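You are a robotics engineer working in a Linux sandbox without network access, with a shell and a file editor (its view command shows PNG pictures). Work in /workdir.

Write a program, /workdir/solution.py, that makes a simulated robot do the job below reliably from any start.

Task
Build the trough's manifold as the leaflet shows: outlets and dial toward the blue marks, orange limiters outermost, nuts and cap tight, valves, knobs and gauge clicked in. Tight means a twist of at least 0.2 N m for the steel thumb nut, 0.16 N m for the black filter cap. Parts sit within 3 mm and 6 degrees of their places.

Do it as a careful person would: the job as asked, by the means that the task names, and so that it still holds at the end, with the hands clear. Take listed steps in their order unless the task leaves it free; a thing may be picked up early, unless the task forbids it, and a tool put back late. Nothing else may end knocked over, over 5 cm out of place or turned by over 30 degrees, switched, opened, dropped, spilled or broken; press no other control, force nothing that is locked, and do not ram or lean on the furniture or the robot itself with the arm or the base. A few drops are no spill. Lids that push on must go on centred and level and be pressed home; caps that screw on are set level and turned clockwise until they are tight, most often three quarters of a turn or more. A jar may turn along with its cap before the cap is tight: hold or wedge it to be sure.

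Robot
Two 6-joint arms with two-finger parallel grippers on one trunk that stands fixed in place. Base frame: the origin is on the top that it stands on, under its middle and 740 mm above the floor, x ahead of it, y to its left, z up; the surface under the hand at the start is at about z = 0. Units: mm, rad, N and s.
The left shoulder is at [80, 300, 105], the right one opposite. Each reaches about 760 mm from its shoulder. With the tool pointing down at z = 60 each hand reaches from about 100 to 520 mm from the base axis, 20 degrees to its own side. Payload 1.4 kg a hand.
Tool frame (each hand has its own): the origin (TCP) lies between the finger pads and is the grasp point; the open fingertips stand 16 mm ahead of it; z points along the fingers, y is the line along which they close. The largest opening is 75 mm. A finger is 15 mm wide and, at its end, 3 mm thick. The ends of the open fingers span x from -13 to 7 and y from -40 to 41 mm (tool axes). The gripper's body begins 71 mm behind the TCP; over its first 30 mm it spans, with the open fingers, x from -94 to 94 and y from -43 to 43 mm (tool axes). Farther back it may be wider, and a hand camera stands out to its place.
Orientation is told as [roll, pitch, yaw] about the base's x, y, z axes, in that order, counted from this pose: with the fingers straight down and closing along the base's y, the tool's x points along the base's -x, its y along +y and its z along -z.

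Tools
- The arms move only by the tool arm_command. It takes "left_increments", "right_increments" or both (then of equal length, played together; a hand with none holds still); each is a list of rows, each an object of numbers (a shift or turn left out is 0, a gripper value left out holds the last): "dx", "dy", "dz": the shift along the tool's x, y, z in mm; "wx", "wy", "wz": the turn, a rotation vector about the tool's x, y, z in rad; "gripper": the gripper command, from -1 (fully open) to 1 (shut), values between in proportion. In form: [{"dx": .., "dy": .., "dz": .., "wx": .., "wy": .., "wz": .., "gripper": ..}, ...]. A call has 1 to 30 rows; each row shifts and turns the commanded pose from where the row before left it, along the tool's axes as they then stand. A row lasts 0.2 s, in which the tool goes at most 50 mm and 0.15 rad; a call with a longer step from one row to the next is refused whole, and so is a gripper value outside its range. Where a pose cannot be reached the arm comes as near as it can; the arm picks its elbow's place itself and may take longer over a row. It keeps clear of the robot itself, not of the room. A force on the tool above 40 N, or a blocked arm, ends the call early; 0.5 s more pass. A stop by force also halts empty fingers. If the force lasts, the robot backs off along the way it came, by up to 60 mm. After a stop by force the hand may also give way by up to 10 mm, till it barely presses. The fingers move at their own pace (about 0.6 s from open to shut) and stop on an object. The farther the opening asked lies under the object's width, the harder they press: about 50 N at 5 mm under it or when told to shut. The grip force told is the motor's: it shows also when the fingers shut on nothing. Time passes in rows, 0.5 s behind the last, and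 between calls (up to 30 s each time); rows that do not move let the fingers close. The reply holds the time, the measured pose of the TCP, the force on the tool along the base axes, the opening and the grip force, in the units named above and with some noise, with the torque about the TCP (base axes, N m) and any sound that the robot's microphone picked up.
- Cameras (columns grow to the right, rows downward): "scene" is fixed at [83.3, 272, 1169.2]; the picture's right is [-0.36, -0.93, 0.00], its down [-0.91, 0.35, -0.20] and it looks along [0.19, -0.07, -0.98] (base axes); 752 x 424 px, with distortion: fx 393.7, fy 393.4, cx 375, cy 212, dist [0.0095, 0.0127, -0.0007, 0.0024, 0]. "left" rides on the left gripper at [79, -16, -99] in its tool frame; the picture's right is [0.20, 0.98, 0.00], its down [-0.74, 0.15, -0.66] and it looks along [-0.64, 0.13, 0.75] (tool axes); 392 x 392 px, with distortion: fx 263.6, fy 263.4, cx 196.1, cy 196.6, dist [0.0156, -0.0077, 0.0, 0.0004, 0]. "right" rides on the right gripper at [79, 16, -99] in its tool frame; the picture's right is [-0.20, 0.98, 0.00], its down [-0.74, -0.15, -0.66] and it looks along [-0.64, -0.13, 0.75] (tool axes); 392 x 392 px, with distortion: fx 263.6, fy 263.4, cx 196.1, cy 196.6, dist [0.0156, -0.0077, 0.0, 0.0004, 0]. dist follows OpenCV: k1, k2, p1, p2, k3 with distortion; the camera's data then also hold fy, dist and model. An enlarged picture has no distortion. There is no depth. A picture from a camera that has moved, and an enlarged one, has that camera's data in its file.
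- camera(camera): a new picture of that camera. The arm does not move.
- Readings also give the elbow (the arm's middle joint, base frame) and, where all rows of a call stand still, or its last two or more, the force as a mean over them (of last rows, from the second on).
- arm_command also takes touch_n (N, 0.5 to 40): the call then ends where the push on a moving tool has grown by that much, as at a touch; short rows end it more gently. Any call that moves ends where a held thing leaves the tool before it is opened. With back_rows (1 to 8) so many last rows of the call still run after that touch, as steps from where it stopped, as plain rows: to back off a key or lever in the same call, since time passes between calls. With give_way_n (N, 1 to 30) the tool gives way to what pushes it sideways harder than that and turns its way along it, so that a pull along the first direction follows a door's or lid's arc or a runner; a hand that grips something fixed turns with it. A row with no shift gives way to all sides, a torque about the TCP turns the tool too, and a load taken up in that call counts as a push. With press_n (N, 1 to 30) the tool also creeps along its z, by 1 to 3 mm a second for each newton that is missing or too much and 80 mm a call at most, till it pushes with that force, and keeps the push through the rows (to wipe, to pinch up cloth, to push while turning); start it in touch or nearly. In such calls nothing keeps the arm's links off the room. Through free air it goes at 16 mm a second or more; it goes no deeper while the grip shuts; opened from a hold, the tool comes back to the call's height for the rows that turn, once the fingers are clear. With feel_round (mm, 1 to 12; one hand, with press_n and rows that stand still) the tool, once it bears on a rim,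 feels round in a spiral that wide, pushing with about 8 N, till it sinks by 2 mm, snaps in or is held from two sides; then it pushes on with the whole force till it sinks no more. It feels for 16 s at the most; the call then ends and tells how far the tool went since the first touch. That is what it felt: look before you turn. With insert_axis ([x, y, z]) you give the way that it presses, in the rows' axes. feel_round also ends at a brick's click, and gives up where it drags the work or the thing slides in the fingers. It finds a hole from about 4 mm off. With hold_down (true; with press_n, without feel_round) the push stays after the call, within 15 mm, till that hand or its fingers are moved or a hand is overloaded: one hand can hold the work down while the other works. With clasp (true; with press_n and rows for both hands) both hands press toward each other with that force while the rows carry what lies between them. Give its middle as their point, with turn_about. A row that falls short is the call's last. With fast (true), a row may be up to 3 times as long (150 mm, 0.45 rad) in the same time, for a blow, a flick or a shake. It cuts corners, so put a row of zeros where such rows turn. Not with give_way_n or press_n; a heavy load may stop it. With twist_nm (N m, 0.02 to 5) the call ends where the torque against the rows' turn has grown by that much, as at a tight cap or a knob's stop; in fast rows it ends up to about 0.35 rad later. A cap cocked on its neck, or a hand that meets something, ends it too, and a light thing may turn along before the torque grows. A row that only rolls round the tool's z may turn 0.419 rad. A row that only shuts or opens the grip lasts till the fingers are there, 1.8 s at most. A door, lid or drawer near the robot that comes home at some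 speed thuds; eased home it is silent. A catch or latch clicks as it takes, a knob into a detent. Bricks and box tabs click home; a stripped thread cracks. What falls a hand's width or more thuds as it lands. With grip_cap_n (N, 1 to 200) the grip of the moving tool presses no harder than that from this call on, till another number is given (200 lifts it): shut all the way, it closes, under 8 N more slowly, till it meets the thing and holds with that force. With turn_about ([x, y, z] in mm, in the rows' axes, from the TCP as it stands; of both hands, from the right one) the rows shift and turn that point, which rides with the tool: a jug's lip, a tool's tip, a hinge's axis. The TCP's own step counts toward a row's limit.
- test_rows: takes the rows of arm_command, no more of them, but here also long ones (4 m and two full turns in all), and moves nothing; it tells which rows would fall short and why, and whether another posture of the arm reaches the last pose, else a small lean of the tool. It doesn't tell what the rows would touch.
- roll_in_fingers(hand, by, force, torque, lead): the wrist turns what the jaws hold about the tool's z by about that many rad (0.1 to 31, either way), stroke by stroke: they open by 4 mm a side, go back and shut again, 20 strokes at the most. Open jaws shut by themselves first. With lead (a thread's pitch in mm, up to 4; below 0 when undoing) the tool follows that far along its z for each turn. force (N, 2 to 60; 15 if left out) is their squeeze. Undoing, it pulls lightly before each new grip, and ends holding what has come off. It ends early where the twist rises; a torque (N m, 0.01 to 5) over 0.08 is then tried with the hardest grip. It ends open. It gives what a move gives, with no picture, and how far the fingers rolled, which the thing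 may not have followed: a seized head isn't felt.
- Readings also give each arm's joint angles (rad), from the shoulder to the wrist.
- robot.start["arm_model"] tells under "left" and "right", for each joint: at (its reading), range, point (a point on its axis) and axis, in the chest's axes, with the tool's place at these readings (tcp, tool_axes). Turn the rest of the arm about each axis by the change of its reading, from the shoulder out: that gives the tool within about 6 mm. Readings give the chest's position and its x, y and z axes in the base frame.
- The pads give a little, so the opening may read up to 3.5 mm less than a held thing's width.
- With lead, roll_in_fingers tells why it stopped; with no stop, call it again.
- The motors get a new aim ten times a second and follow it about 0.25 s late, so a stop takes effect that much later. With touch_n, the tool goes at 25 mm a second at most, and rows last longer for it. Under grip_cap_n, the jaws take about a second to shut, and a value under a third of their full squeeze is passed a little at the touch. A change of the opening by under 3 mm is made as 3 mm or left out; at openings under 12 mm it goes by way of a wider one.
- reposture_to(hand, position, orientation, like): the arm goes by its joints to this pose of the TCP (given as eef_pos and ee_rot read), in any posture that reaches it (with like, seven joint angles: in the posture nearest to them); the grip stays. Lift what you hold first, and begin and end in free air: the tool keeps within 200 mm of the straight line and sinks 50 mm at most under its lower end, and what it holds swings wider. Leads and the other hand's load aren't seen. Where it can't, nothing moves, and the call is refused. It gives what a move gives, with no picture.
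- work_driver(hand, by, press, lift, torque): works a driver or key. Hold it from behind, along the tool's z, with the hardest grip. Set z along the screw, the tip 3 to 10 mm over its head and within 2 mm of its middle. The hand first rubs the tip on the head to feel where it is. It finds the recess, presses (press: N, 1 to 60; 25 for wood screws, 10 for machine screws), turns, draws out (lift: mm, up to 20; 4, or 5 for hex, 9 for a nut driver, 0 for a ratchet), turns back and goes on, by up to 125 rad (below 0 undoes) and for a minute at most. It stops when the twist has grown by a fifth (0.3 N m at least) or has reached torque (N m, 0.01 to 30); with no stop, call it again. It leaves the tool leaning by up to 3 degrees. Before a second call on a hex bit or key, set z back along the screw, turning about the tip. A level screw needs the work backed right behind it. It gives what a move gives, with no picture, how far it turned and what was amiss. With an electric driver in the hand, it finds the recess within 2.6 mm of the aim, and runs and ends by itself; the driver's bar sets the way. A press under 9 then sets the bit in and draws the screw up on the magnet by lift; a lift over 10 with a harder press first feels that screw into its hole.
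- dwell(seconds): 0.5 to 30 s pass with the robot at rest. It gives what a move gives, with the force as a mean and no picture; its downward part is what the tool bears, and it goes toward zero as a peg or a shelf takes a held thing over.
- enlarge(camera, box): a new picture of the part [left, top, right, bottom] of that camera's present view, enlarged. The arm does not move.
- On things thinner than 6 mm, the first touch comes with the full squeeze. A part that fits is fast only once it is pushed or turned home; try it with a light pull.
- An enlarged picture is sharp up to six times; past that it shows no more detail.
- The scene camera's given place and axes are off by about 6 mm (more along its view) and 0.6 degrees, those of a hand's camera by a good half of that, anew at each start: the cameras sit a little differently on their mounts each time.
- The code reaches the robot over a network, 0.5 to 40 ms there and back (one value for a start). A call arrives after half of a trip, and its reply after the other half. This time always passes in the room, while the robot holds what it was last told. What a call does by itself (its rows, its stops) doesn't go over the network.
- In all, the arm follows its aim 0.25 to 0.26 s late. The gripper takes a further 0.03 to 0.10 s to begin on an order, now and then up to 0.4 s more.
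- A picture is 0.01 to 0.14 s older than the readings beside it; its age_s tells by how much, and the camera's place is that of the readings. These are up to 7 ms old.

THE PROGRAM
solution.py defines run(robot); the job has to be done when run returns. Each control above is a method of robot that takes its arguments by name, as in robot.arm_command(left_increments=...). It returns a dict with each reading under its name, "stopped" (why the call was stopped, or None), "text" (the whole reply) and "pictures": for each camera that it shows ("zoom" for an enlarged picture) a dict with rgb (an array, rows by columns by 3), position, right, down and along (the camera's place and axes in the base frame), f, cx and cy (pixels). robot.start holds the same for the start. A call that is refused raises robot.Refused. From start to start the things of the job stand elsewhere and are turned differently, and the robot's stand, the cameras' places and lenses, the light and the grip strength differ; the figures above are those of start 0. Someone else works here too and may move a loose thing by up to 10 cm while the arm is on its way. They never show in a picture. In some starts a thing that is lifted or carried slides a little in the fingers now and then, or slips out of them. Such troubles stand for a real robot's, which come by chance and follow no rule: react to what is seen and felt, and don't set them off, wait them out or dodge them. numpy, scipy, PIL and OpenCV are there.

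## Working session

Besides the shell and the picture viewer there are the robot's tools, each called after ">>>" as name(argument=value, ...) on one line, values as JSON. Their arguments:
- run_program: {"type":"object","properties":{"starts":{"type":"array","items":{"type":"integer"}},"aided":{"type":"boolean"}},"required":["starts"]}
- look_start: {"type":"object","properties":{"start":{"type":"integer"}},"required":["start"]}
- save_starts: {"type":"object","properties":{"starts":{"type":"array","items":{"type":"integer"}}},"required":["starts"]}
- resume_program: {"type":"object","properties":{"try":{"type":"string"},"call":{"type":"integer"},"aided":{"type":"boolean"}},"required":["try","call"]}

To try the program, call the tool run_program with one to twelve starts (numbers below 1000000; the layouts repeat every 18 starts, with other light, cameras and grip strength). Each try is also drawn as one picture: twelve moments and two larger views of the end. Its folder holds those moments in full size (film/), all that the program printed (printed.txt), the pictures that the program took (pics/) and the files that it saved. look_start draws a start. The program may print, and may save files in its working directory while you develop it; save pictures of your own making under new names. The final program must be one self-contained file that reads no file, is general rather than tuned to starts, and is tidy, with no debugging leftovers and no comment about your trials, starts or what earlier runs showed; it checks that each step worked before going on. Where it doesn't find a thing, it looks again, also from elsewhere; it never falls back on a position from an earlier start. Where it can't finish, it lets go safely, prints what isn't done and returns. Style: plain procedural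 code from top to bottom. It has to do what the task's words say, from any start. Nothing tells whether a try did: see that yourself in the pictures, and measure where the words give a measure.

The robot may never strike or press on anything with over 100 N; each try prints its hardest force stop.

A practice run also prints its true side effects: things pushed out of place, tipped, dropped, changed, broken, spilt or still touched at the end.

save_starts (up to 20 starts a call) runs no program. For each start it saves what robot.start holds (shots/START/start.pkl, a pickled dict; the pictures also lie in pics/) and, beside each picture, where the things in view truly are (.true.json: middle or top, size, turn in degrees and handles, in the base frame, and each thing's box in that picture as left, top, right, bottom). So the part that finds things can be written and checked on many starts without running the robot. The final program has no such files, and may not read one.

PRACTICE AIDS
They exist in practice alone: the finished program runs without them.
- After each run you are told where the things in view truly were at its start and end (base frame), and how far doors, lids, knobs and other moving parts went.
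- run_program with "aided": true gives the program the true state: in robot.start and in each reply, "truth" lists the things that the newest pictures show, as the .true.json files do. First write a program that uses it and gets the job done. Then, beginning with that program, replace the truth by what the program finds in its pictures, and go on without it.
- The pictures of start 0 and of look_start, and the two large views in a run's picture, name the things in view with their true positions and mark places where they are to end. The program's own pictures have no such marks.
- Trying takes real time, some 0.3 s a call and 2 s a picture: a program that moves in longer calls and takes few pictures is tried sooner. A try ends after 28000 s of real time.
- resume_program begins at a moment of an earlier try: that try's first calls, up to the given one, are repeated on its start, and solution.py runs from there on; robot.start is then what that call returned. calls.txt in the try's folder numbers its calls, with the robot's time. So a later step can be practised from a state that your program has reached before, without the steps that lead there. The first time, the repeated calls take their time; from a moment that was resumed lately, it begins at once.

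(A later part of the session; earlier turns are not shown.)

View /workdir/runs/002_start1/pics/000_scene.png

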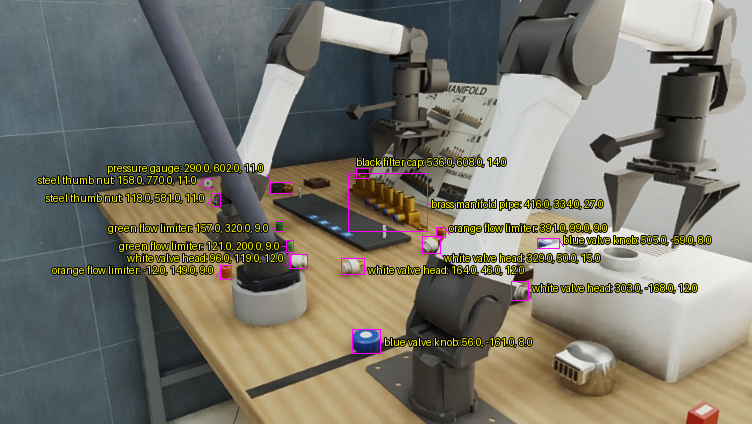

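View /tmp/g0.png

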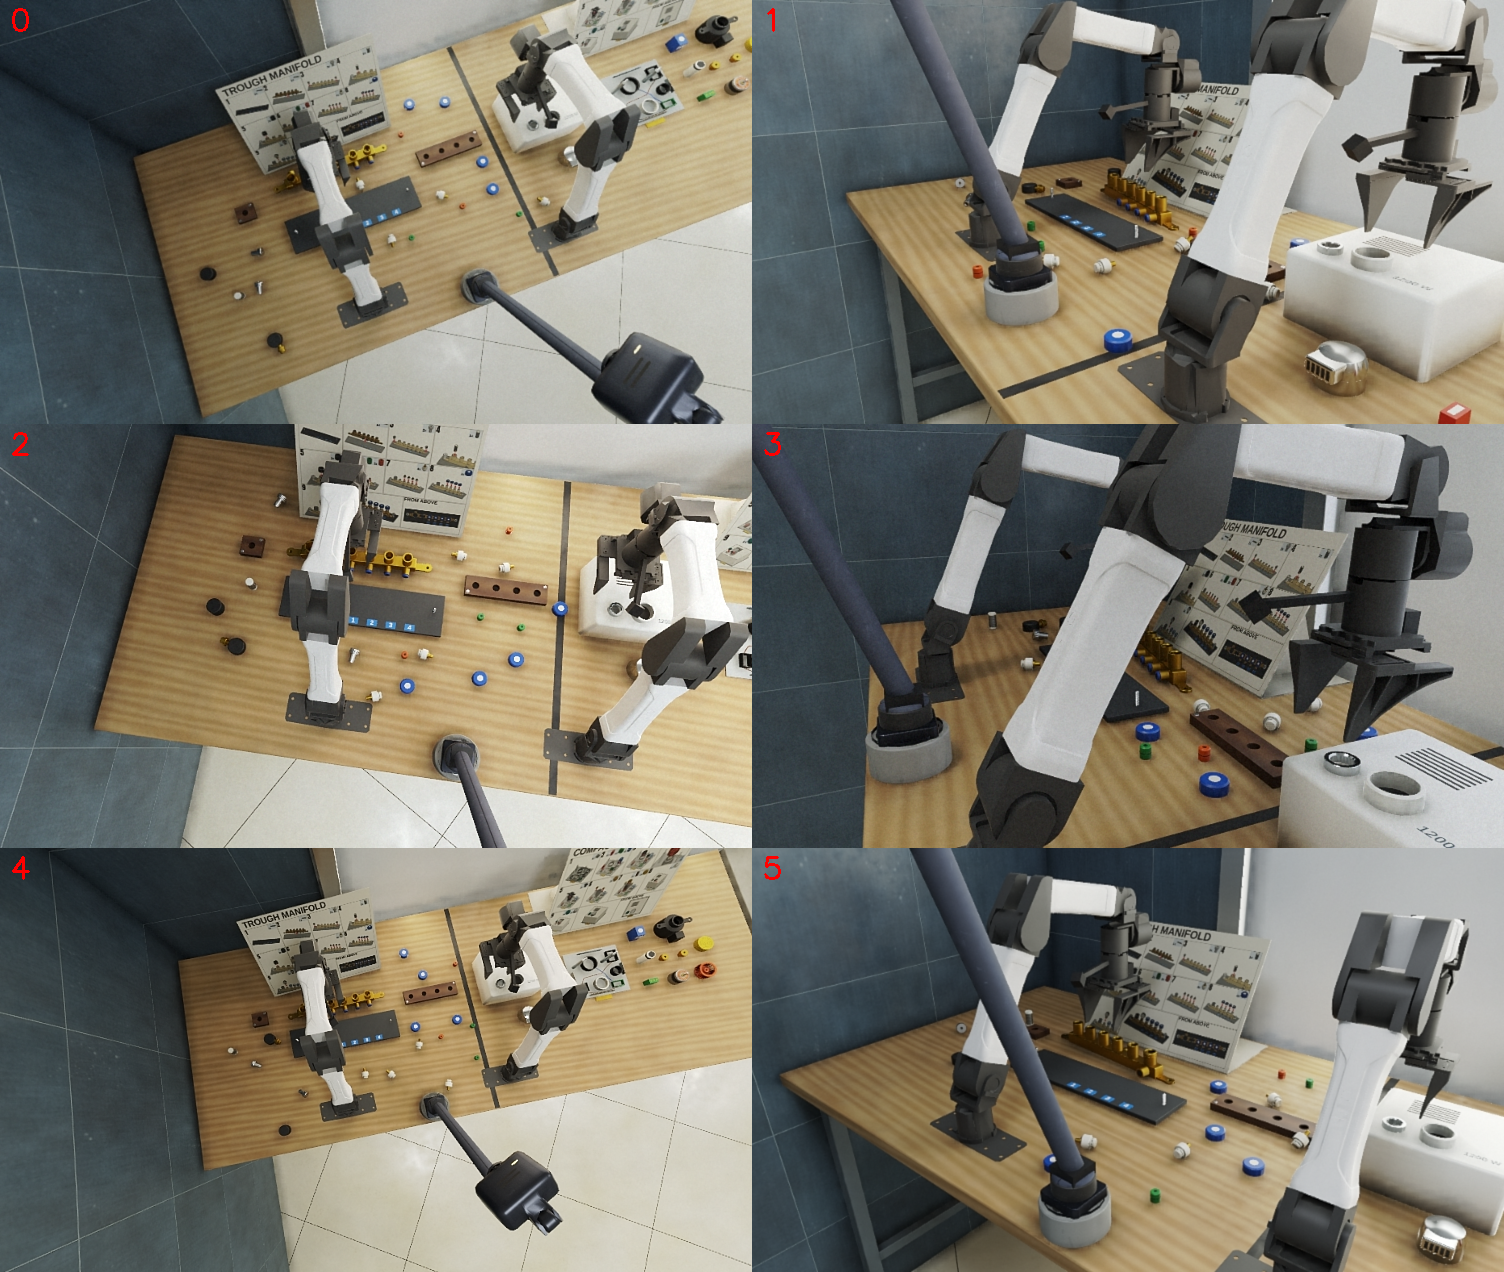

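View /tmp/g1.png

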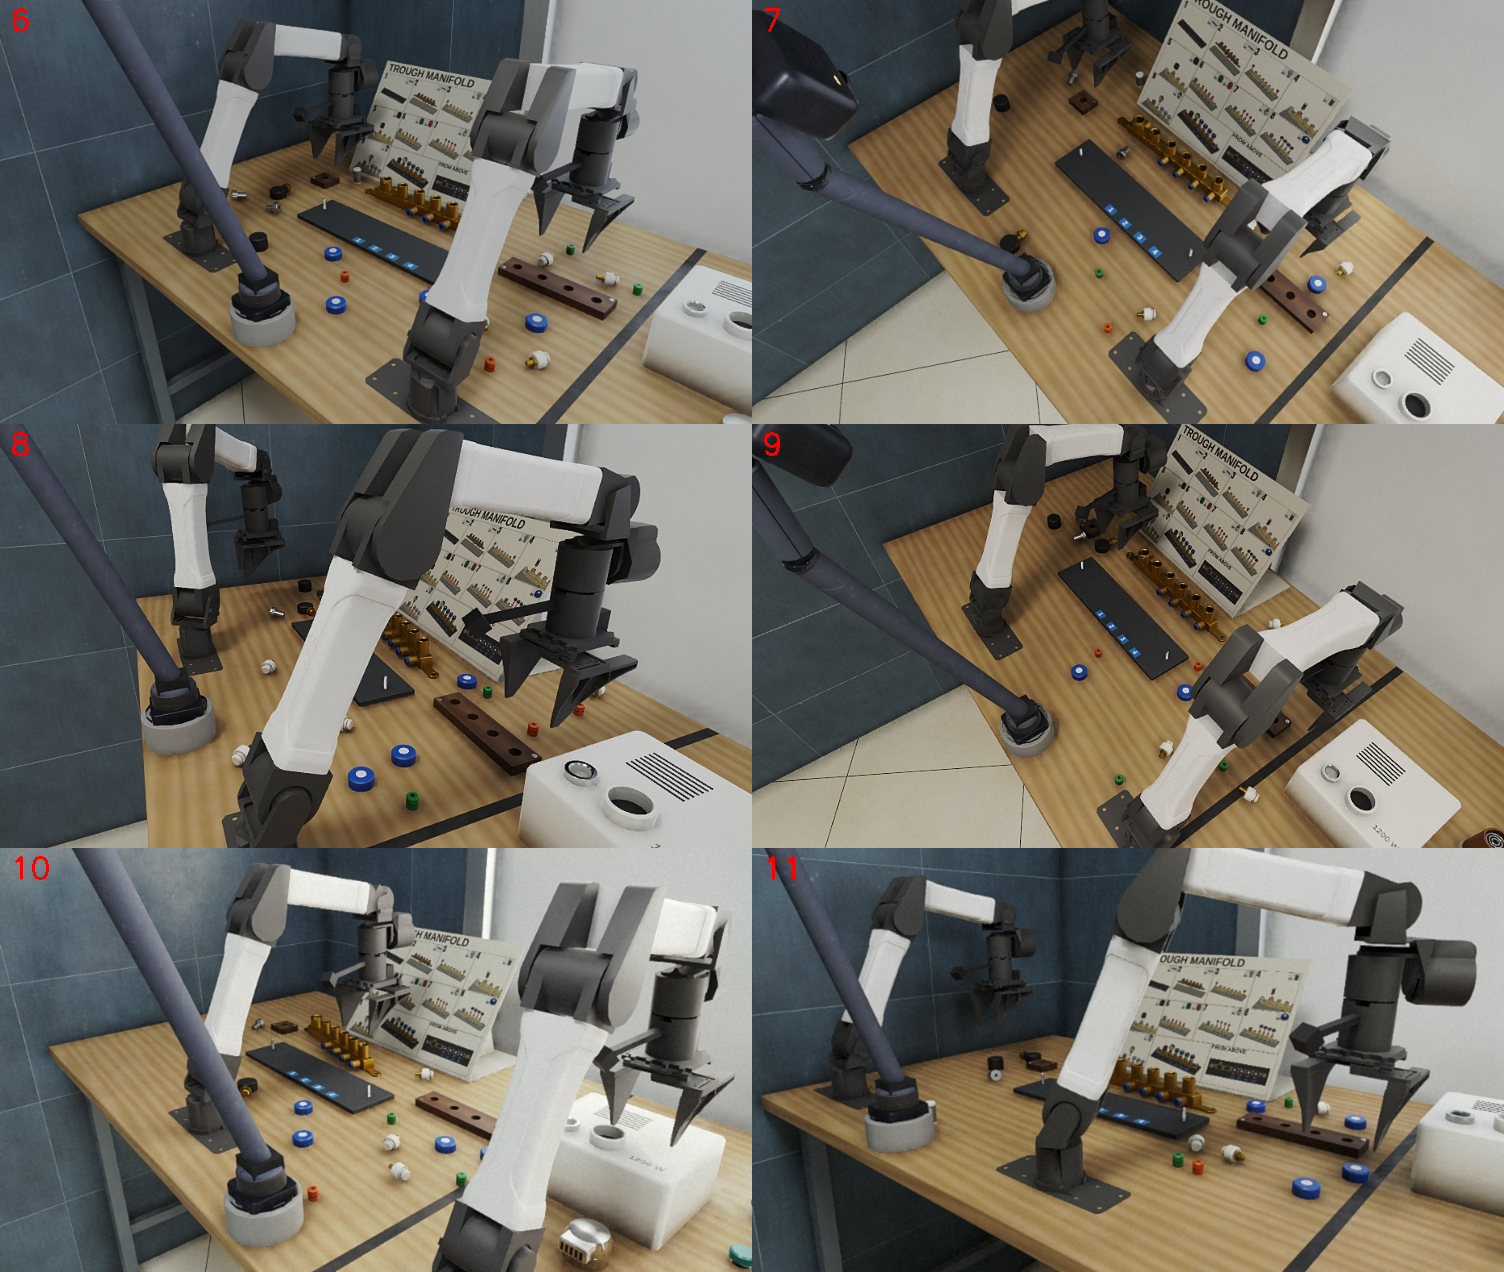

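View /tmp/g2.png

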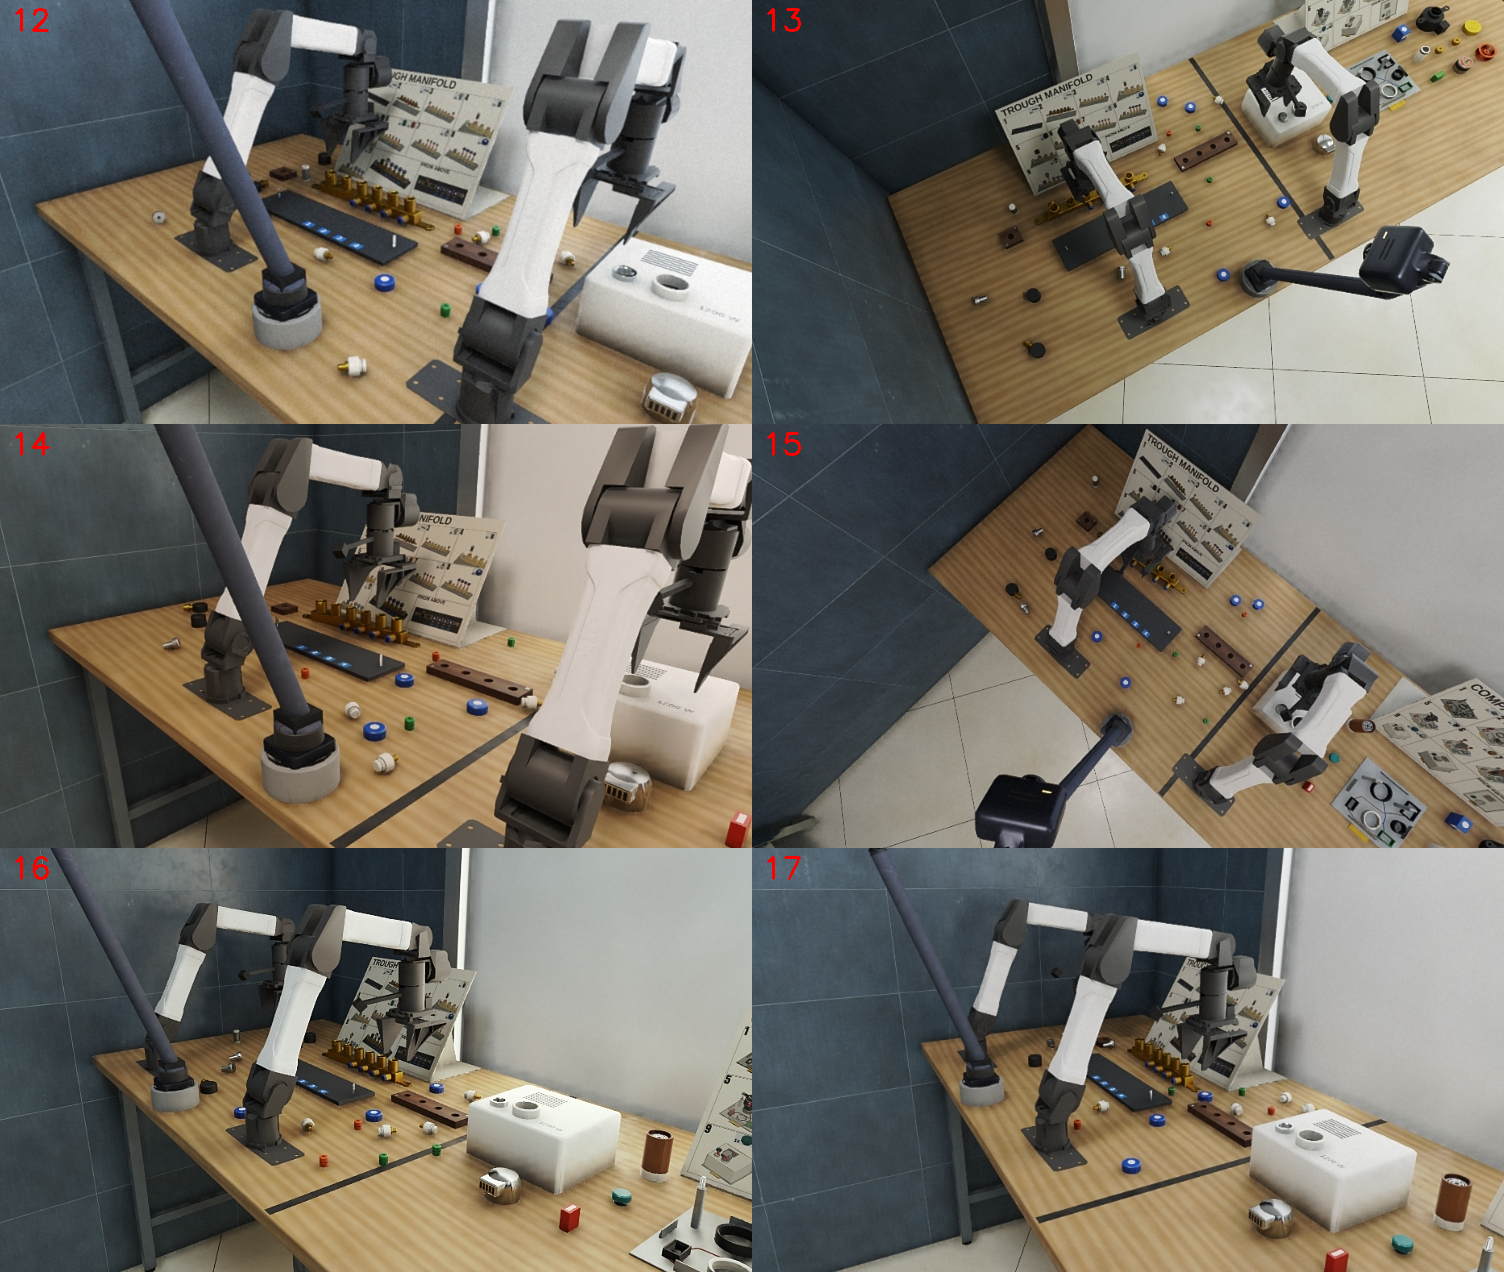

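```bash
cd /workdir; cat > /tmp/m.py <<'E'
import json
for s in range(18):
    T={}
    for c in ['scene','left','right']:
        for t in json.load(open(f'shots/{s}/pics/000_{c}.true.json'))['things']:
            T[(t['name'],tuple(t['centre']))]=t
    print('==',s,len(T))
    print('; '.join(f"{k[0].replace('flow ','').replace('valve ','').replace('manifold ','').replace('thumb ','')} {[int(v) for v in t['centre']]} y{int(t['yaw'])} t{t['tilt']}" for k,t in sorted(T.items())))
print({t['name']:t['size'] for t in T.values()})
E
python3 /tmp/m.py
cat > solution.py <<'E'
def run(robot):
    r=robot.enlarge(camera='scene',box=[380,0,610,200])
    print(r['text'])
    for b in [[390,0,500,100],[480,20,600,120],[380,70,490,170],[460,100,570,210]]:
        r=robot.enlarge(camera='scene',box=b)
        print(r['pictures']['zoom']['rgb'].shape,{k:v for k,v in r['pictures']['zoom'].items() if k!='rgb'})
    print([m for m in dir(robot) if not m.startswith('_')])
    print(robot.start.get('truth'))
E
```

```text
== 0 16
black filter cap [311, 714, 14] y152 t0; blue knob [250, -158, 8] y-70 t0; blue knob [563, -135, 8] y-134 t0; blue knob [596, -27, 8] y-4 t0; brass pipe [487, 276, 27] y-89 t0; green limiter [152, -199, 9] y-82 t0; green limiter [199, 125, 9] y92 t0; mesh filter [218, 644, 20] y132 t0; orange limiter [233, -52, 9] y38 t0; orange limiter [511, 34, 9] y4 t0; steel nut [222, 587, 11] y164 t77; steel nut [320, 562, 11] y80 t77; white head [162, -280, 12] y-141 t90; white head [211, 183, 12] y-10 t90; white head [285, -9, 12] y51 t90; white head [409, 210, 12] y-177 t90
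== 1 16
black filter cap [536, 608, 14] y-173 t0; blue knob [56, -161, 8] y-39 t0; blue knob [456, -147, 8] y8 t0; blue knob [505, -59, 8] y70 t0; brass pipe [416, 334, 27] y-98 t0; green limiter [121, 200, 9] y-112 t0; green limiter [157, 320, 9] y-65 t0; orange limiter [-12, 149, 9] y-118 t0; orange limiter [391, 99, 9] y97 t0; pressure gauge [290, 602, 11] y-146 t91; steel nut [118, 581, 11] y-137 t77; steel nut [158, 770, 11] y65 t77; white head [96, 119, 12] y-36 t90; white head [164, 46, 12] y-180 t90; white head [303, -168, 12] y15 t90; white head [329, 50, 15] y-159 t62
== 2 16
black filter cap [274, 616, 14] y101 t0; blue knob [146, 126, 8] y125 t0; blue knob [187, -41, 8] y133 t0; blue knob [245, -123, 8] y70 t0; brass pipe [447, 287, 27] y-90 t0; green limiter [325, -128, 9] y-57 t0; green limiter [338, -30, 9] y-173 t0; mesh filter [342, 539, 20] y107 t0; orange limiter [219, 141, 9] y-174 t0; orange limiter [577, -82, 9] y6 t0; steel nut [200, 263, 11] y167 t77; steel nut [579, 515, 11] y151 t77; white head [110, 201, 12] y-70 t90; white head [226, 92, 12] y80 t90; white head [474, -83, 12] y108 t90; white head [490, 38, 12] y-94 t90
== 3 16
black filter cap [383, 555, 14] y-98 t0; blue knob [314, -50, 8] y78 t0; blue knob [434, -277, 8] y-106 t0; blue knob [588, -177, 8] y-139 t0; brass pipe [468, 257, 27] y-97 t0; green limiter [284, -105, 9] y148 t0; green limiter [493, -180, 9] y-140 t0; mesh filter [219, 635, 20] y105 t0; orange limiter [353, -140, 9] y156 t0; orange limiter [485, -253, 9] y-80 t0; steel nut [300, 492, 11] y-4 t77; steel nut [517, 503, 11] y159 t77; white head [230, 299, 12] y161 t90; white head [423, -13, 12] y-106 t90; white head [492, -98, 12] y-136 t90; white head [584, -69, 12] y-8 t90
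== 4 16
black filter cap [25, 533, 14] y84 t0; blue knob [294, -159, 8] y74 t0; blue knob [491, -73, 8] y-156 t0; blue knob [591, -22, 8] y-132 t0; brass pipe [440, 271, 27] y-88 t0; green limiter [140, -195, 9] y-89 t0; green limiter [260, -208, 9] y-12 t0; mesh filter [344, 673, 20] y18 t0; orange limiter [243, -85, 9] y100 t0; orange limiter [507, -203, 9] y-2 t0; steel nut [143, 448, 11] y49 t77; steel nut [278, 598, 11] y-125 t77; white head [63, -70, 12] y-21 t90; white head [147, 126, 12] y-139 t90; white head [167, 216, 12] y177 t90; white head [233, 0, 12] y161 t90
== 5 16
blue knob [75, 119, 8] y-161 t0; blue knob [266, -139, 8] y139 t0; blue knob [315, -41, 8] y144 t0; blue knob [468, 42, 8] y26 t0; brass pipe [460, 314, 27] y83 t0; green limiter [108, -60, 9] y-30 t0; green limiter [593, -97, 9] y-48 t0; mesh filter [480, 620, 20] y171 t0; orange limiter [474, -198, 9] y-108 t0; orange limiter [598, -35, 9] y-139 t0; pressure gauge [226, 560, 11] y180 t91; steel nut [344, 729, 11] y62 t77; white head [148, 117, 12] y-66 t90; white head [230, -29, 12] y180 t90; white head [379, -171, 15] y-168 t63; white head [481, -70, 12] y-115 t90
== 6 16
black filter cap [142, 216, 14] y66 t0; blue knob [114, -47, 8] y11 t0; blue knob [222, 80, 8] y-41 t0; blue knob [237, -149, 8] y84 t0; brass pipe [480, 67, 27] y-91 t0; green limiter [503, -393, 9] y-151 t0; green limiter [549, -246, 9] y-33 t0; mesh filter [503, 302, 20] y-4 t0; orange limiter [170, -317, 9] y97 t0; orange limiter [181, 3, 9] y117 t0; steel nut [242, 439, 11] y-22 t77; steel nut [258, 324, 11] y119 t77; white head [220, -362, 12] y-22 t90; white head [239, -254, 12] y57 t90; white head [482, -232, 12] y171 t90; white head [495, -343, 12] y-68 t90
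== 7 16
black filter cap [240, 440, 14] y142 t0; blue knob [183, -7, 8] y17 t0; blue knob [219, -397, 8] y-111 t0; blue knob [427, -380, 8] y130 t0; blue knob [583, -253, 8] y-168 t0; brass pipe [435, 29, 27] y-88 t0; green limiter [121, -70, 9] y-21 t0; green limiter [290, -355, 9] y-67 t0; mesh filter [543, 263, 20] y164 t0; orange limiter [59, -168, 9] y-17 t0; steel nut [364, 124, 11] y18 t77; steel nut [423, 389, 11] y-159 t77; white head [131, -197, 12] y-39 t90; white head [424, -199, 12] y-14 t90; white head [476, -269, 12] y71 t90; white head [491, -397, 12] y-8 t90
== 8 16
black filter cap [390, 617, 14] y147 t0; blue knob [203, -214, 8] y-56 t0; blue knob [277, -193, 8] y174 t0; blue knob [483, -46, 8] y157 t0; brass pipe [464, 183, 27] y-96 t0; green limiter [242, -281, 9] y80 t0; green limiter [491, -97, 9] y-77 t0; orange limiter [484, -219, 9] y118 t0; orange limiter [591, -204, 9] y85 t0; pressure gauge [337, 433, 11] y-171 t91; steel nut [262, 434, 11] y-35 t77; steel nut [405, 522, 11] y-112 t77; white head [74, -102, 12] y-139 t90; white head [173, 155, 12] y-126 t90; white head [224, -84, 12] y-47 t90; white head [661, -171, 12] y21 t90
== 9 16
black filter cap [370, 541, 14] y116 t0; blue knob [159, 66, 8] y20 t0; blue knob [315, -105, 8] y156 t0; blue knob [545, -135, 8] y84 t0; blue knob [552, -265, 8] y139 t0; brass pipe [474, 138, 27] y-88 t0; green limiter [91, -182, 9] y-36 t0; green limiter [268, -274, 9] y75 t0; orange limiter [221, 85, 9] y68 t0; orange limiter [379, -70, 9] y130 t0; steel nut [396, 446, 11] y161 t77; steel nut [441, 505, 12] y-6 t88; white head [197, -186, 12] y20 t90; white head [268, -339, 12] y-69 t90; white head [354, -178, 12] y9 t90; white head [607, -85, 12] y148 t90
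== 10 16
air nozzle [255, -310, 21] y-90 t0; blue knob [154, 141, 8] y-170 t0; blue knob [220, 236, 8] y-30 t0; blue knob [318, -28, 8] y155 t0; blue knob [348, -98, 8] y0 t0; brass pipe [460, 447, 27] y-100 t0; green limiter [260, -113, 9] y82 t0; green limiter [310, 93, 9] y165 t0; board [327, 360, 18] y-90 t0; orange limiter [77, 0, 9] y121 t0; pressure gauge [182, 380, 11] y145 t91; steel nut [397, 716, 11] y-162 t77; white dryer cover [415, -265, 56] y-90 t0; white head [203, -39, 12] y-91 t90; white head [254, 29, 12] y-164 t90; white head [491, 191, 12] y-52 t90
== 11 16
air nozzle [255, -810, 21] y-90 t0; black filter cap [376, 244, 14] y130 t0; blue knob [238, -568, 8] y-52 t0; blue knob [324, -602, 8] y180 t0; blue knob [494, -369, 8] y-163 t0; blue knob [526, -537, 8] y112 t0; brass pipe [453, -134, 27] y-97 t0; green limiter [202, -395, 9] y7 t0; green limiter [551, -407, 9] y-79 t0; mesh filter [72, 30, 20] y-13 t0; orange limiter [200, -430, 9] y60 t0; pressure gauge [478, 240, 11] y5 t91; steel nut [312, 171, 11] y76 t77; white head [265, -450, 12] y80 t90; white head [268, -383, 12] y-150 t90; white head [544, -466, 12] y-42 t90
== 12 16
black filter cap [541, 508, 14] y25 t0; blue knob [182, -32, 8] y-39 t0; blue knob [275, -173, 8] y93 t0; blue knob [276, -268, 8] y31 t0; blue knob [533, -116, 8] y-44 t0; brass pipe [406, 218, 27] y-89 t0; green limiter [185, -154, 9] y-67 t0; green limiter [477, -74, 9] y3 t0; mesh filter [416, 444, 20] y3 t0; orange limiter [431, -14, 9] y160 t0; pressure gauge [293, 483, 11] y-89 t91; steel nut [46, 496, 11] y70 t77; white head [-4, -137, 12] y-42 t90; white head [172, 109, 12] y104 t90; white head [425, -69, 12] y-23 t90; white head [459, -231, 12] y51 t90
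== 13 16
black filter cap [257, 573, 14] y28 t0; blue knob [57, 77, 8] y-77 t0; blue knob [159, -198, 8] y62 t0; blue knob [573, -123, 8] y103 t0; brass pipe [443, 297, 27] y-93 t0; green limiter [326, -44, 9] y57 t0; green limiter [495, -105, 9] y8 t0; mesh filter [518, 518, 20] y-76 t0; orange limiter [208, 31, 9] y29 t0; orange limiter [524, -16, 9] y67 t0; steel nut [199, 327, 11] y154 t77; steel nut [317, 708, 11] y-96 t77; white head [132, -130, 12] y177 t90; white head [195, 184, 12] y97 t90; white head [482, 35, 12] y-47 t90; white head [554, -214, 12] y-152 t90
== 14 16
black filter cap [221, 708, 14] y64 t0; blue knob [149, 14, 8] y-88 t0; blue knob [322, 111, 8] y1 t0; blue knob [327, -48, 8] y-139 t0; brass pipe [472, 404, 27] y-84 t0; green limiter [202, -9, 9] y-94 t0; green limiter [641, 81, 9] y-156 t0; board [327, 360, 18] y-90 t0; orange limiter [210, 263, 9] y-68 t0; orange limiter [455, 143, 9] y22 t0; pressure gauge [277, 833, 11] y54 t91; steel nut [99, 593, 11] y148 t77; white dryer cover [415, -265, 56] y-90 t0; white head [96, -62, 12] y175 t90; white head [167, 85, 12] y-115 t90; white head [396, -110, 12] y125 t90
== 15 16
black filter cap [272, 563, 14] y130 t0; blue knob [125, 78, 8] y-156 t0; blue knob [172, 249, 8] y104 t0; blue knob [573, -5, 8] y-26 t0; brass pipe [462, 319, 27] y-83 t0; green limiter [206, -185, 9] y-23 t0; green limiter [300, 23, 9] y-102 t0; mesh filter [573, 640, 20] y85 t0; orange limiter [242, 128, 9] y-106 t0; orange limiter [555, -57, 9] y160 t0; steel nut [77, 488, 11] y-104 t77; steel nut [301, 656, 11] y-8 t77; white head [196, -80, 12] y-54 t90; white head [317, -169, 12] y-35 t90; white head [343, -51, 12] y-167 t90; white head [371, -196, 12] y-83 t90
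== 16 16
black filter cap [525, 279, 14] y-132 t0; blue knob [87, -155, 8] y-90 t0; blue knob [295, -342, 8] y-57 t0; blue knob [518, -300, 8] y-18 t0; brass pipe [485, -52, 27] y-89 t0; green limiter [182, -513, 9] y-154 t0; green limiter [281, -543, 9] y-78 t0; mesh filter [340, 416, 20] y-63 t0; orange limiter [97, -453, 9] y173 t0; orange limiter [238, -364, 9] y-43 t0; steel nut [189, 145, 11] y130 t77; steel nut [250, 229, 11] y155 t77; white head [154, -310, 12] y71 t90; white head [261, -428, 12] y154 t90; white head [332, -466, 12] y-79 t90; white head [536, -398, 12] y111 t90
== 17 16
black filter cap [190, 170, 14] y4 t0; blue knob [154, -455, 8] y-81 t0; blue knob [296, -310, 8] y-40 t0; blue knob [518, -497, 8] y-63 t0; brass pipe [481, -16, 27] y-91 t0; green limiter [410, -187, 9] y-164 t0; green limiter [559, -268, 9] y-54 t0; mesh filter [337, 307, 20] y-67 t0; orange limiter [134, -254, 9] y131 t0; orange limiter [546, -386, 9] y75 t0; steel nut [288, 299, 11] y-98 t77; steel nut [443, 219, 11] y157 t77; white head [216, -197, 12] y3 t90; white head [478, -346, 12] y-103 t90; white head [623, -424, 12] y159 t90; white head [624, -349, 12] y-168 t90
{'brass manifold pipe': [372.0, 67.0, 54.0], 'mesh filter': [19.0, 19.0, 40.0], 'orange flow limiter': [16.0, 16.0, 18.0], 'green flow limiter': [16.0, 16.0, 18.0], 'steel thumb nut': [25.0, 25.0, 33.0], 'black filter cap': [37.0, 37.0, 28.0], 'white valve head': [24.0, 24.0, 37.0], 'blue valve knob': [35.0, 35.0, 15.0]}
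```

>>> run_program(starts=[7], aided=true)

```text
start 7: the program ran to its end; ended at 0 s after 5 calls; force stops 0; side effects: none; picture: runs/003_start7/film.png
truly, at the start (base frame, mm): brass manifold pipe middle [435.0, 29.0, 27.0], turned -88.0 degrees; mesh filter middle [543.0, 263.0, 20.0], turned 164.0 degrees; orange flow limiter middle [59.0, -168.0, 9.0], turned -17.0 degrees; green flow limiter middle [290.0, -355.0, 9.0], turned -67.0 degrees; green flow limiter middle [121.0, -70.0, 9.0], turned -21.0 degrees; steel thumb nut middle [423.0, 389.0, 11.0], turned -159.0 degrees; steel thumb nut middle [364.0, 124.0, 11.0], turned 18.0 degrees; black filter cap middle [240.0, 440.0, 14.0], turned 142.0 degrees; white valve head middle [491.0, -397.0, 12.0], turned -8.0 degrees; blue valve knob middle [583.0, -253.0, 8.0], turned -168.0 degrees; white valve head middle [424.0, -199.0, 12.0], turned -14.0 degrees; blue valve knob middle [427.0, -380.0, 8.0], turned 130.0 degrees; white valve head middle [476.0, -269.0, 12.0], turned 71.0 degrees; blue valve knob middle [219.0, -397.0, 8.0], turned -111.0 degrees; white valve head middle [131.0, -197.0, 12.0], turned -39.0 degrees; blue valve knob middle [183.0, -7.0, 8.0], turned 17.0 degrees
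truly, at the end (base frame, mm): brass manifold pipe middle [435.0, 29.0, 27.0], turned -88.0 degrees; mesh filter middle [543.0, 263.0, 20.0], turned 164.0 degrees; orange flow limiter middle [59.0, -168.0, 9.0], turned -17.0 degrees; green flow limiter middle [290.0, -355.0, 9.0], turned -67.0 degrees; green flow limiter middle [121.0, -70.0, 9.0], turned -21.0 degrees; steel thumb nut middle [423.0, 389.0, 11.0], turned -159.0 degrees; steel thumb nut middle [364.0, 124.0, 11.0], turned 18.0 degrees; black filter cap middle [240.0, 440.0, 14.0], turned 142.0 degrees; white valve head middle [491.0, -397.0, 12.0], turned -8.0 degrees; blue valve knob middle [583.0, -253.0, 8.0], turned -168.0 degrees; white valve head middle [424.0, -199.0, 12.0], turned -14.0 degrees; blue valve knob middle [427.0, -380.0, 8.0], turned 130.0 degrees; white valve head middle [476.0, -269.0, 12.0], turned 71.0 degrees; blue valve knob middle [219.0, -397.0, 8.0], turned -111.0 degrees; white valve head middle [131.0, -197.0, 12.0], turned -39.0 degrees; blue valve knob middle [183.0, -7.0, 8.0], turned 17.0 degrees
 972.8]), 'right': array([ 0.7434, -0.6688,  0.    ]), 'down': array([-0.5732, -0.6372, -0.5152]), 'along': array([ 0.3446,  0.383 , -0.8571]), 'f': 1984.0, 'cx': -157.8, 'cy': 427.9, 'age_s': 0.105}
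['Refused', 'start']
[{'name': 'brass manifold pipe', 'centre': [435.0, 29.0, 27.0], 'size': [372.0, 67.0, 54.0], 'yaw': -88.0, 'tilt': 0, 'foot_top_z': [0.0, 54.0]}, {'name': 'mesh filter', 'centre': [543.0, 263.0, 20.0], 'size': [19.0, 19.0, 40.0], 'yaw': 164.0, 'tilt': 0, 'foot_top_z': [0.0, 40.0]}, {'name': 'orange flow limiter', 'centre': [59.0, -168.0, 9.0], 'size': [16.0, 16.0, 18.0], 'yaw': -17.0, 'tilt': 0, 'foot_top_z': [0.0, 18.0]}, {'name': 'green flow limiter', 'centre': [290.0, -355.0, 9.0], 'size': [16.0, 16.0, 18.0], 'yaw': -67.0, 'tilt': 0, 'foot_top_z': [0.0, 18.0]}, {'name': 'green flow limiter', 'centre': [121.0, -70.0, 9.0], 'size': [16.0, 16.0, 18.0], 'yaw': -21.0, 'tilt': 0, 'foot_top_z': [0.0, 18.0]}, {'name': 'steel thumb nut', 'centre': [423.0, 389.0, 11.0], 'size': [25.0, 25.0, 33.0], 'yaw': -159.0, 'tilt': 77, 'foot_top_z': [-5.0, 27.0]}, {'name': 'steel thumb nut', 'centre': [364.0, 124.0, 11.0], 'size': [25.0, 25.0, 33.0], 'yaw': 18.0, 'tilt': 77, 'foot_top_z': [-5.0, 27.0]}, {'name': 'black filter cap', 'centre': [240.0, 440.0, 14.0], 'size': [37.0, 37.0, 28.0], 'yaw': 142.0, 'tilt': 0, 'foot_top_z': [0.0, 28.0]}, {'name': 'white valve head', 'centre': [491.0, -397.0, 12.0], 'size': [24.0, 24.0, 37.0], 'yaw': -8.0, 'tilt': 90, 'foot_top_z': [0.0, 24.0]}, {'name': 'blue valve knob', 'centre': [583.0, -253.0, 8.0], 'size': [35.0, 35.0, 15.0], 'yaw': -168.0, 'tilt': 0, 'foot_top_z': [0.0, 15.0]}, {'name': 'white valve head', 'centre': [424.0, -199.0, 12.0], 'size': [24.0, 24.0, 37.0], 'yaw': -14.0, 'tilt': 90, 'foot_top_z': [0.0, 24.0]}, {'name': 'blue valve knob', 'centre': [427.0, -380.0, 8.0], 'size': [35.0, 35.0, 15.0], 'yaw': 130.0, 'tilt': 0, 'foot_top_z': [0.0, 15.0]}, {'name': 'white valve head', 'centre': [476.0, -269.0, 12.0], 'size':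 [24.0, 24.0, 37.0], 'yaw': 71.0, 'tilt': 90, 'foot_top_z': [0.0, 24.0]}, {'name': 'blue valve knob', 'centre': [219.0, -397.0, 8.0], 'size': [35.0, 35.0, 15.0], 'yaw': -111.0, 'tilt': 0, 'foot_top_z': [0.0, 15.0]}, {'name': 'white valve head', 'centre': [131.0, -197.0, 12.0], 'size': [24.0, 24.0, 37.0], 'yaw': -39.0, 'tilt': 90, 'foot_top_z': [0.0, 24.0]}, {'name': 'blue valve knob', 'centre': [183.0, -7.0, 8.0], 'size': [35.0, 35.0, 15.0], 'yaw': 17.0, 'tilt': 0, 'foot_top_z': [0.0, 15.0]}]
```

```bash
cd /workdir; ls -R runs/003_start7; cat runs/003_start7/calls.txt; head -c 2500 runs/003_start7/printed.txt
```

```text
runs/003_start7:
calls.txt
film
film.png
pics
printed.txt
solution.py

runs/003_start7/film:
00_0s.png
01_0s.png
02_0s.png
03_0s.png
04_0s.png
05_0s.png
06_0s.png
07_0s.png
08_0s.png
09_0s.png
10_0s.png
11_0s.png

runs/003_start7/pics:
000_left.json
000_left.png
000_right.json
000_right.png
000_scene.json
000_scene.png
001_zoom.json
001_zoom.png
002_zoom.json
002_zoom.png
003_zoom.json
003_zoom.png
004_zoom.json
004_zoom.png
005_zoom.json
005_zoom.png
1 0.0 s enlarge
2 0.0 s enlarge
3 0.1 s enlarge
4 0.1 s enlarge
5 0.1 s enlarge
2.11 times; it has an f, cx and cy of its own
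(421, 752, 3) {'position': array([-127.2, -430.2,  972.8]), 'right': array([ 0.7434, -0.6688,  0.    ]), 'down': array([-0.5732, -0.6372, -0.5152]), 'along': array([ 0.3446,  0.383 , -0.8571]), 'f': 2184.2, 'cx': 82.4, 'cy': 891.4, 'age_s': 0.098}
(421, 752, 3) {'position': array([-127.2, -430.2,  972.8]), 'right': array([ 0.7434, -0.6688,  0.    ]), 'down': array([-0.5732, -0.6372, -0.5152]), 'along': array([ 0.3446,  0.383 , -0.8571]), 'f': 2182.5, 'cx': -314.5, 'cy': 805.8, 'age_s': 0.108}
(421, 752, 3) {'position': array([-127.2, -430.2,  972.8]), 'right': array([ 0.7434, -0.6688,  0.    ]), 'down': array([-0.5732, -0.6372, -0.5152]), 'along': array([ 0.3446,  0.383 , -0.8571]), 'f': 2182.5, 'cx': 124.0, 'cy': 597.2, 'age_s': 0.095}
(421, 752, 3) {'position': array([-127.2, -430.2,  972.8]), 'right': array([ 0.7434, -0.6688,  0.    ]), 'down': array([-0.5732, -0.6372, -0.5152]), 'along': array([ 0.3446,  0.383 , -0.8571]), 'f': 1984.0, 'cx': -157.8, 'cy': 427.9, 'age_s': 0.105}
['Refused', 'start']
[{'name': 'brass manifold pipe', 'centre': [435.0, 29.0, 27.0], 'size': [372.0, 67.0, 54.0], 'yaw': -88.0, 'tilt': 0, 'foot_top_z': [0.0, 54.0]}, {'name': 'mesh filter', 'centre': [543.0, 263.0, 20.0], 'size': [19.0, 19.0, 40.0], 'yaw': 164.0, 'tilt': 0, 'foot_top_z': [0.0, 40.0]}, {'name': 'orange flow limiter', 'centre': [59.0, -168.0, 9.0], 'size': [16.0, 16.0, 18.0], 'yaw': -17.0, 'tilt': 0, 'foot_top_z': [0.0, 18.0]}, {'name': 'green flow limiter', 'centre': [290.0, -355.0, 9.0], 'size': [16.0, 16.0, 18.0], 'yaw': -67.0, 'tilt': 0, 'foot_top_z': [0.0, 18.0]}, {'name': 'green flow limiter', 'centre': [121.0, -70.0, 9.0], 'size': [16.0, 16.0, 18.0], 'yaw': -21.0, 'tilt': 0, 'foot_top_z': [0.0, 18.0]}, {'name': 'steel thumb nut', 'centre': [423.0, 389.0, 11.0], 'size': [25.0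, 25.0, 33.0], 'yaw': -159.0, 'tilt': 77, 'foot_top_z': [-5.0, 27.0]}, {'name': 'steel thumb nut', 'centre': [364.0, 124.0, 11.0], 'size': [25.0, 25.0, 33.0], 'yaw': 18.0, 'tilt': 77, 'foot_top_z': [-5.0, 27.0]}, {'name': 'black filter cap', 'centre': [240.0, 440.0, 14.0], 'size': [37.0, 37.0, 28.0], 'yaw': 142.0, 'tilt': 0, 'foot_top_z': [0.0, 28.0]}, {'name': 'white valve head', 'centre': [491.0, -397.0, 12.0], 'size': [24.0, 24.0, 37.0], 'yaw': -8.0, 'tilt': 90, 'foot_top_z': [0.0, 24.0]}, {'name': 'blue valve knob', 'centre': [583.0, -253.0, 8.0], 'size': [35.0, 35.0, 15.0], 'yaw': -168.0, 'tilt': 0, 'foot_top_z': [0.0, 15.0]}, {'name': 
```

View /workdir/runs/003_start7/film.png

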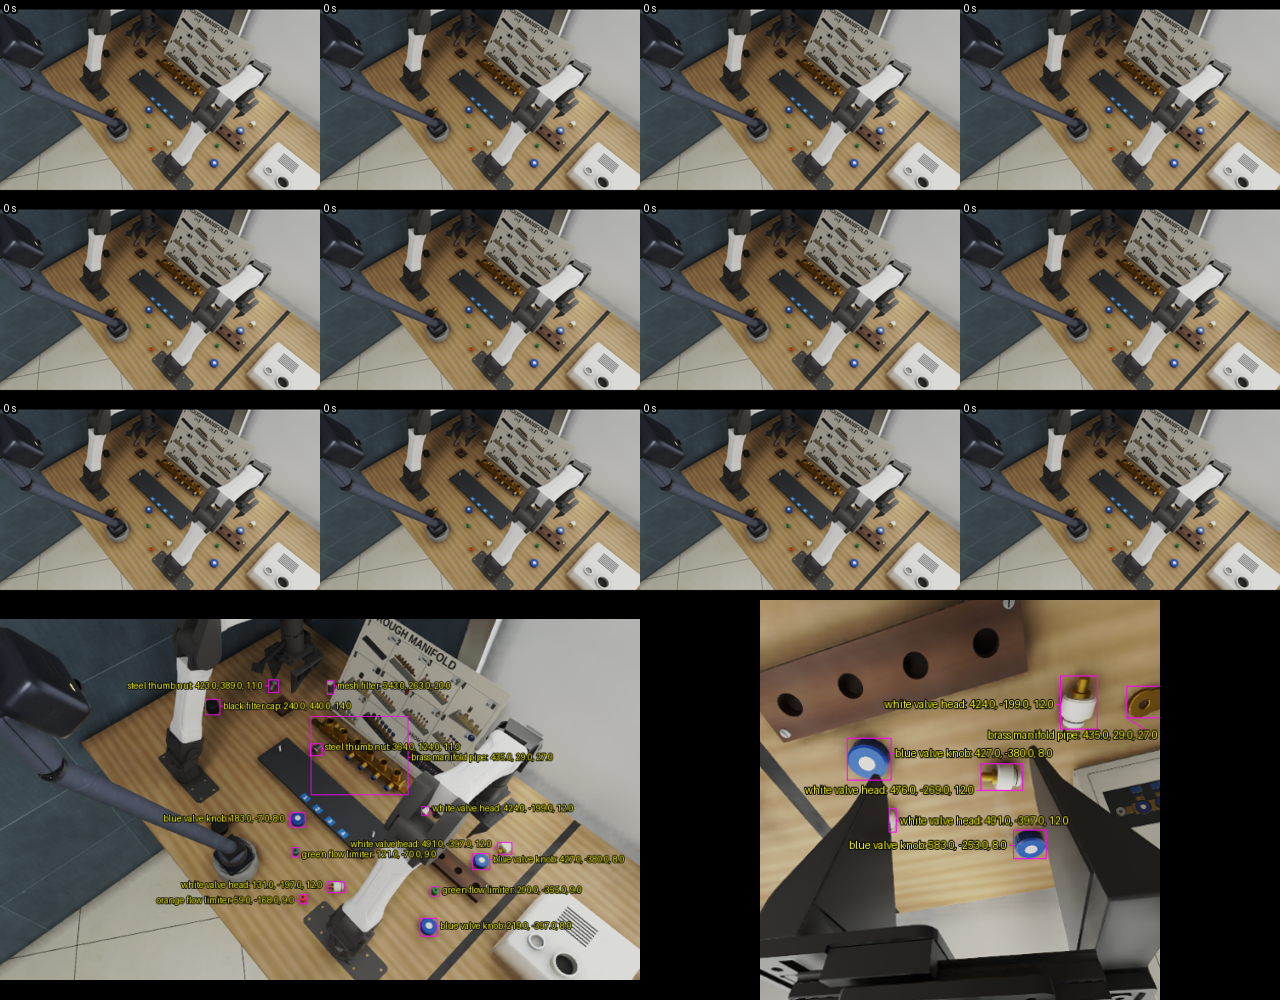

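```bash
cd /workdir; python3 -c "
import cv2,numpy as np
a=[cv2.imread(f'runs/003_start7/pics/00{i}_zoom.png') for i in (2,3,4,5)]
cv2.imwrite('/tmp/a.png',np.vstack([np.hstack(a[:2]),np.hstack(a[2:])]))"
```

```text
(no output)
```

View /tmp/a.png

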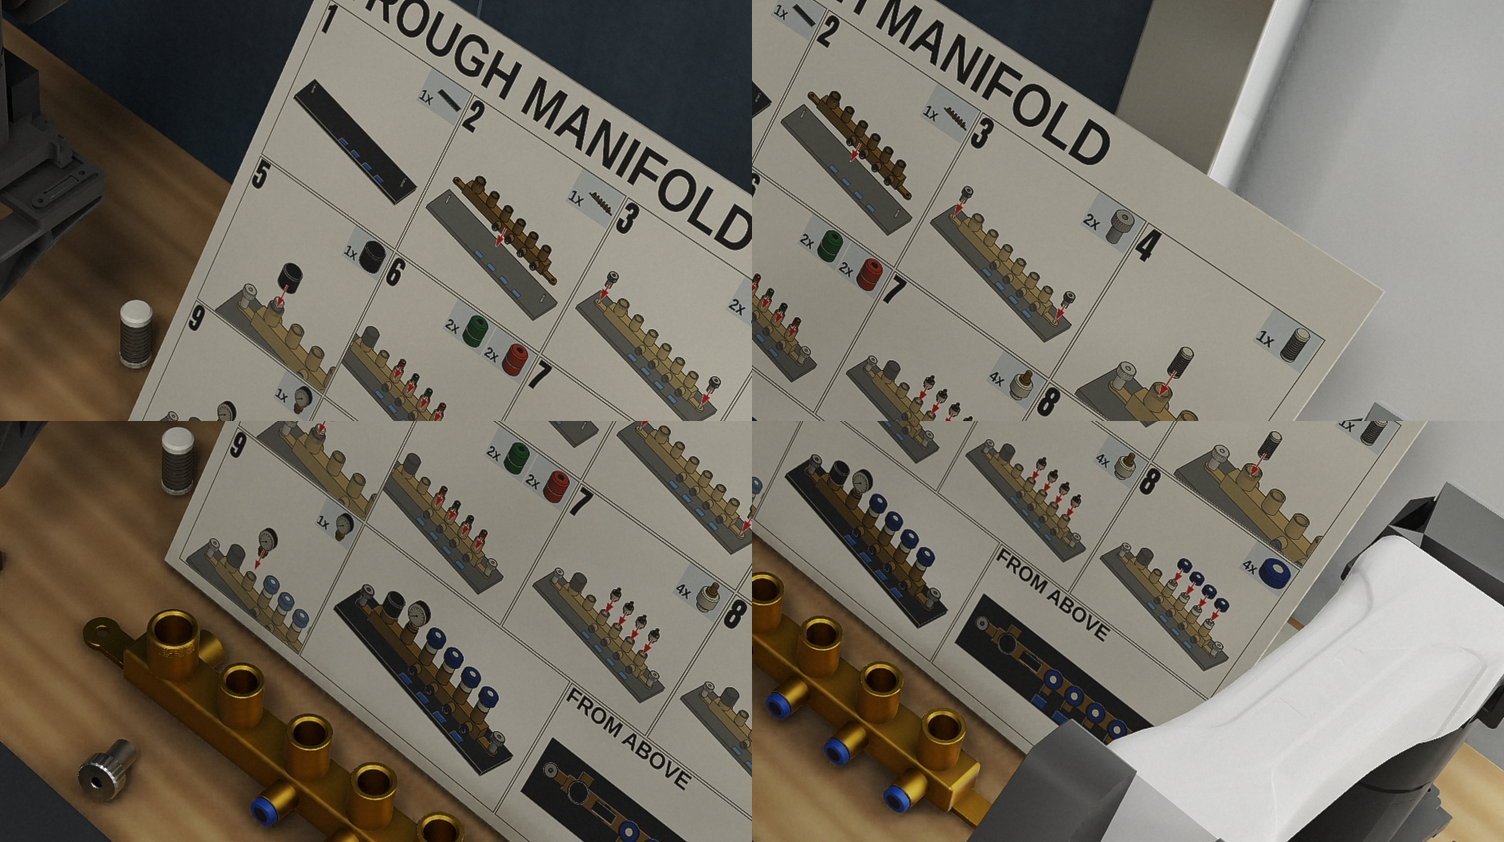

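```bash
mkdir -p /workdir/dev && cd /workdir && cat > dev/kin.py <<'E'
import numpy as np, time, pickle, os
from scipy.spatial.transform import Rotation as Rot
DOWN=np.diag([-1.,1.,-1.])
def rpy2R(r): return Rot.from_euler('xyz',r).as_matrix()@DOWN
def R2rpy(R): return Rot.from_matrix(R@DOWN.T).as_euler('xyz')
def rv(v): return Rot.from_rotvec(v).as_matrix()
def logR(R): return Rot.from_matrix(R).as_rotvec()
def pose(r,h): return np.array(r[h+'_eef_pos']),rpy2R(r[h+'_ee_rot'])
def fk(m,q):
    R=np.eye(3);t=np.zeros(3)
    for i in range(7):
        if i==2: continue
        a=np.array(m['axis'][i]);a=a/np.linalg.norm(a);p=np.array(m['point'][i])
        Ri=rv(a*(q[i]-m['at'][i]))
        t=t+R@(p-Ri@p);R=R@Ri
    return R@np.array(m['tcp'])+t+[0,0,105],R@np.array(m['tool_axes']).T
E
cat > solution.py <<'E'
import sys,os,time
print(os.getcwd(),os.listdir('.'),os.cpu_count())
E
cat dev/kin.py >> solution.py; cat >> solution.py <<'E'
def run(robot):
    def show(tag,r,t0):
        print(tag,'real %.2f'%(time.time()-t0),'t',r['t'],r['left_eef_pos'],r['left_ee_rot'],r['left_contact_force'],r['left_joint angles'],r['stopped'],list(r['pictures']))
    for k in range(3):
        t0=time.time(); r=robot.arm_command(left_increments=[{}]*2); show('zero',r,t0)
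    print(r['text'])
    for d in [dict(dz=-10),dict(dz=-10),dict(dz=10),dict(dz=10),dict(dy=1),dict(dy=1),dict(dy=1),dict(dy=1),dict(dy=-1),dict(dy=-1),dict(dy=-1),dict(dy=-1),dict(dx=1),dict(dx=1),dict(dx=1),dict(dx=1),dict(dx=-1),dict(dx=-1),dict(dx=-1),dict(dx=-1),dict(dz=-1),dict(dz=-1),dict(dz=-1),dict(dz=-1),dict(dz=1),dict(dz=1),dict(dz=1),dict(dz=1)]:
        t0=time.time(); r=robot.arm_command(left_increments=[d]); show(str(d),r,t0)
    t0=time.time(); r=robot.dwell(seconds=2); show('dwell',r,t0)
    t0=time.time(); r=robot.reposture_to(hand='left',position=[380,200,200],orientation=[0,-0.5,-0.3]); show('rep',r,t0)
    print(r['text'])
    t0=time.time(); r=robot.camera(camera='left'); print(time.time()-t0, r['text'], list(r))
    t0=time.time(); r=robot.enlarge(camera='left',box=[100,100,250,250]); print(time.time()-t0, r['text'],r['pictures']['zoom']['rgb'].shape)
    t0=time.time(); r=robot.enlarge(camera='left',box=[100,100,300,200]); print(time.time()-t0, r['text'],r['pictures']['zoom']['rgb'].shape)
    t0=time.time(); r=robot.camera(camera='scene'); print(time.time()-t0, r['text'])
    t0=time.time(); r=robot.arm_command(left_increments=[dict(dy=5)]*15+[dict(dy=-5)]*15); show('long',r,t0)
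    t0=time.time(); r=robot.test_rows(left_increments=[dict(dz=-300)]); print(time.time()-t0,r)
E
```

```text
(no output)
```

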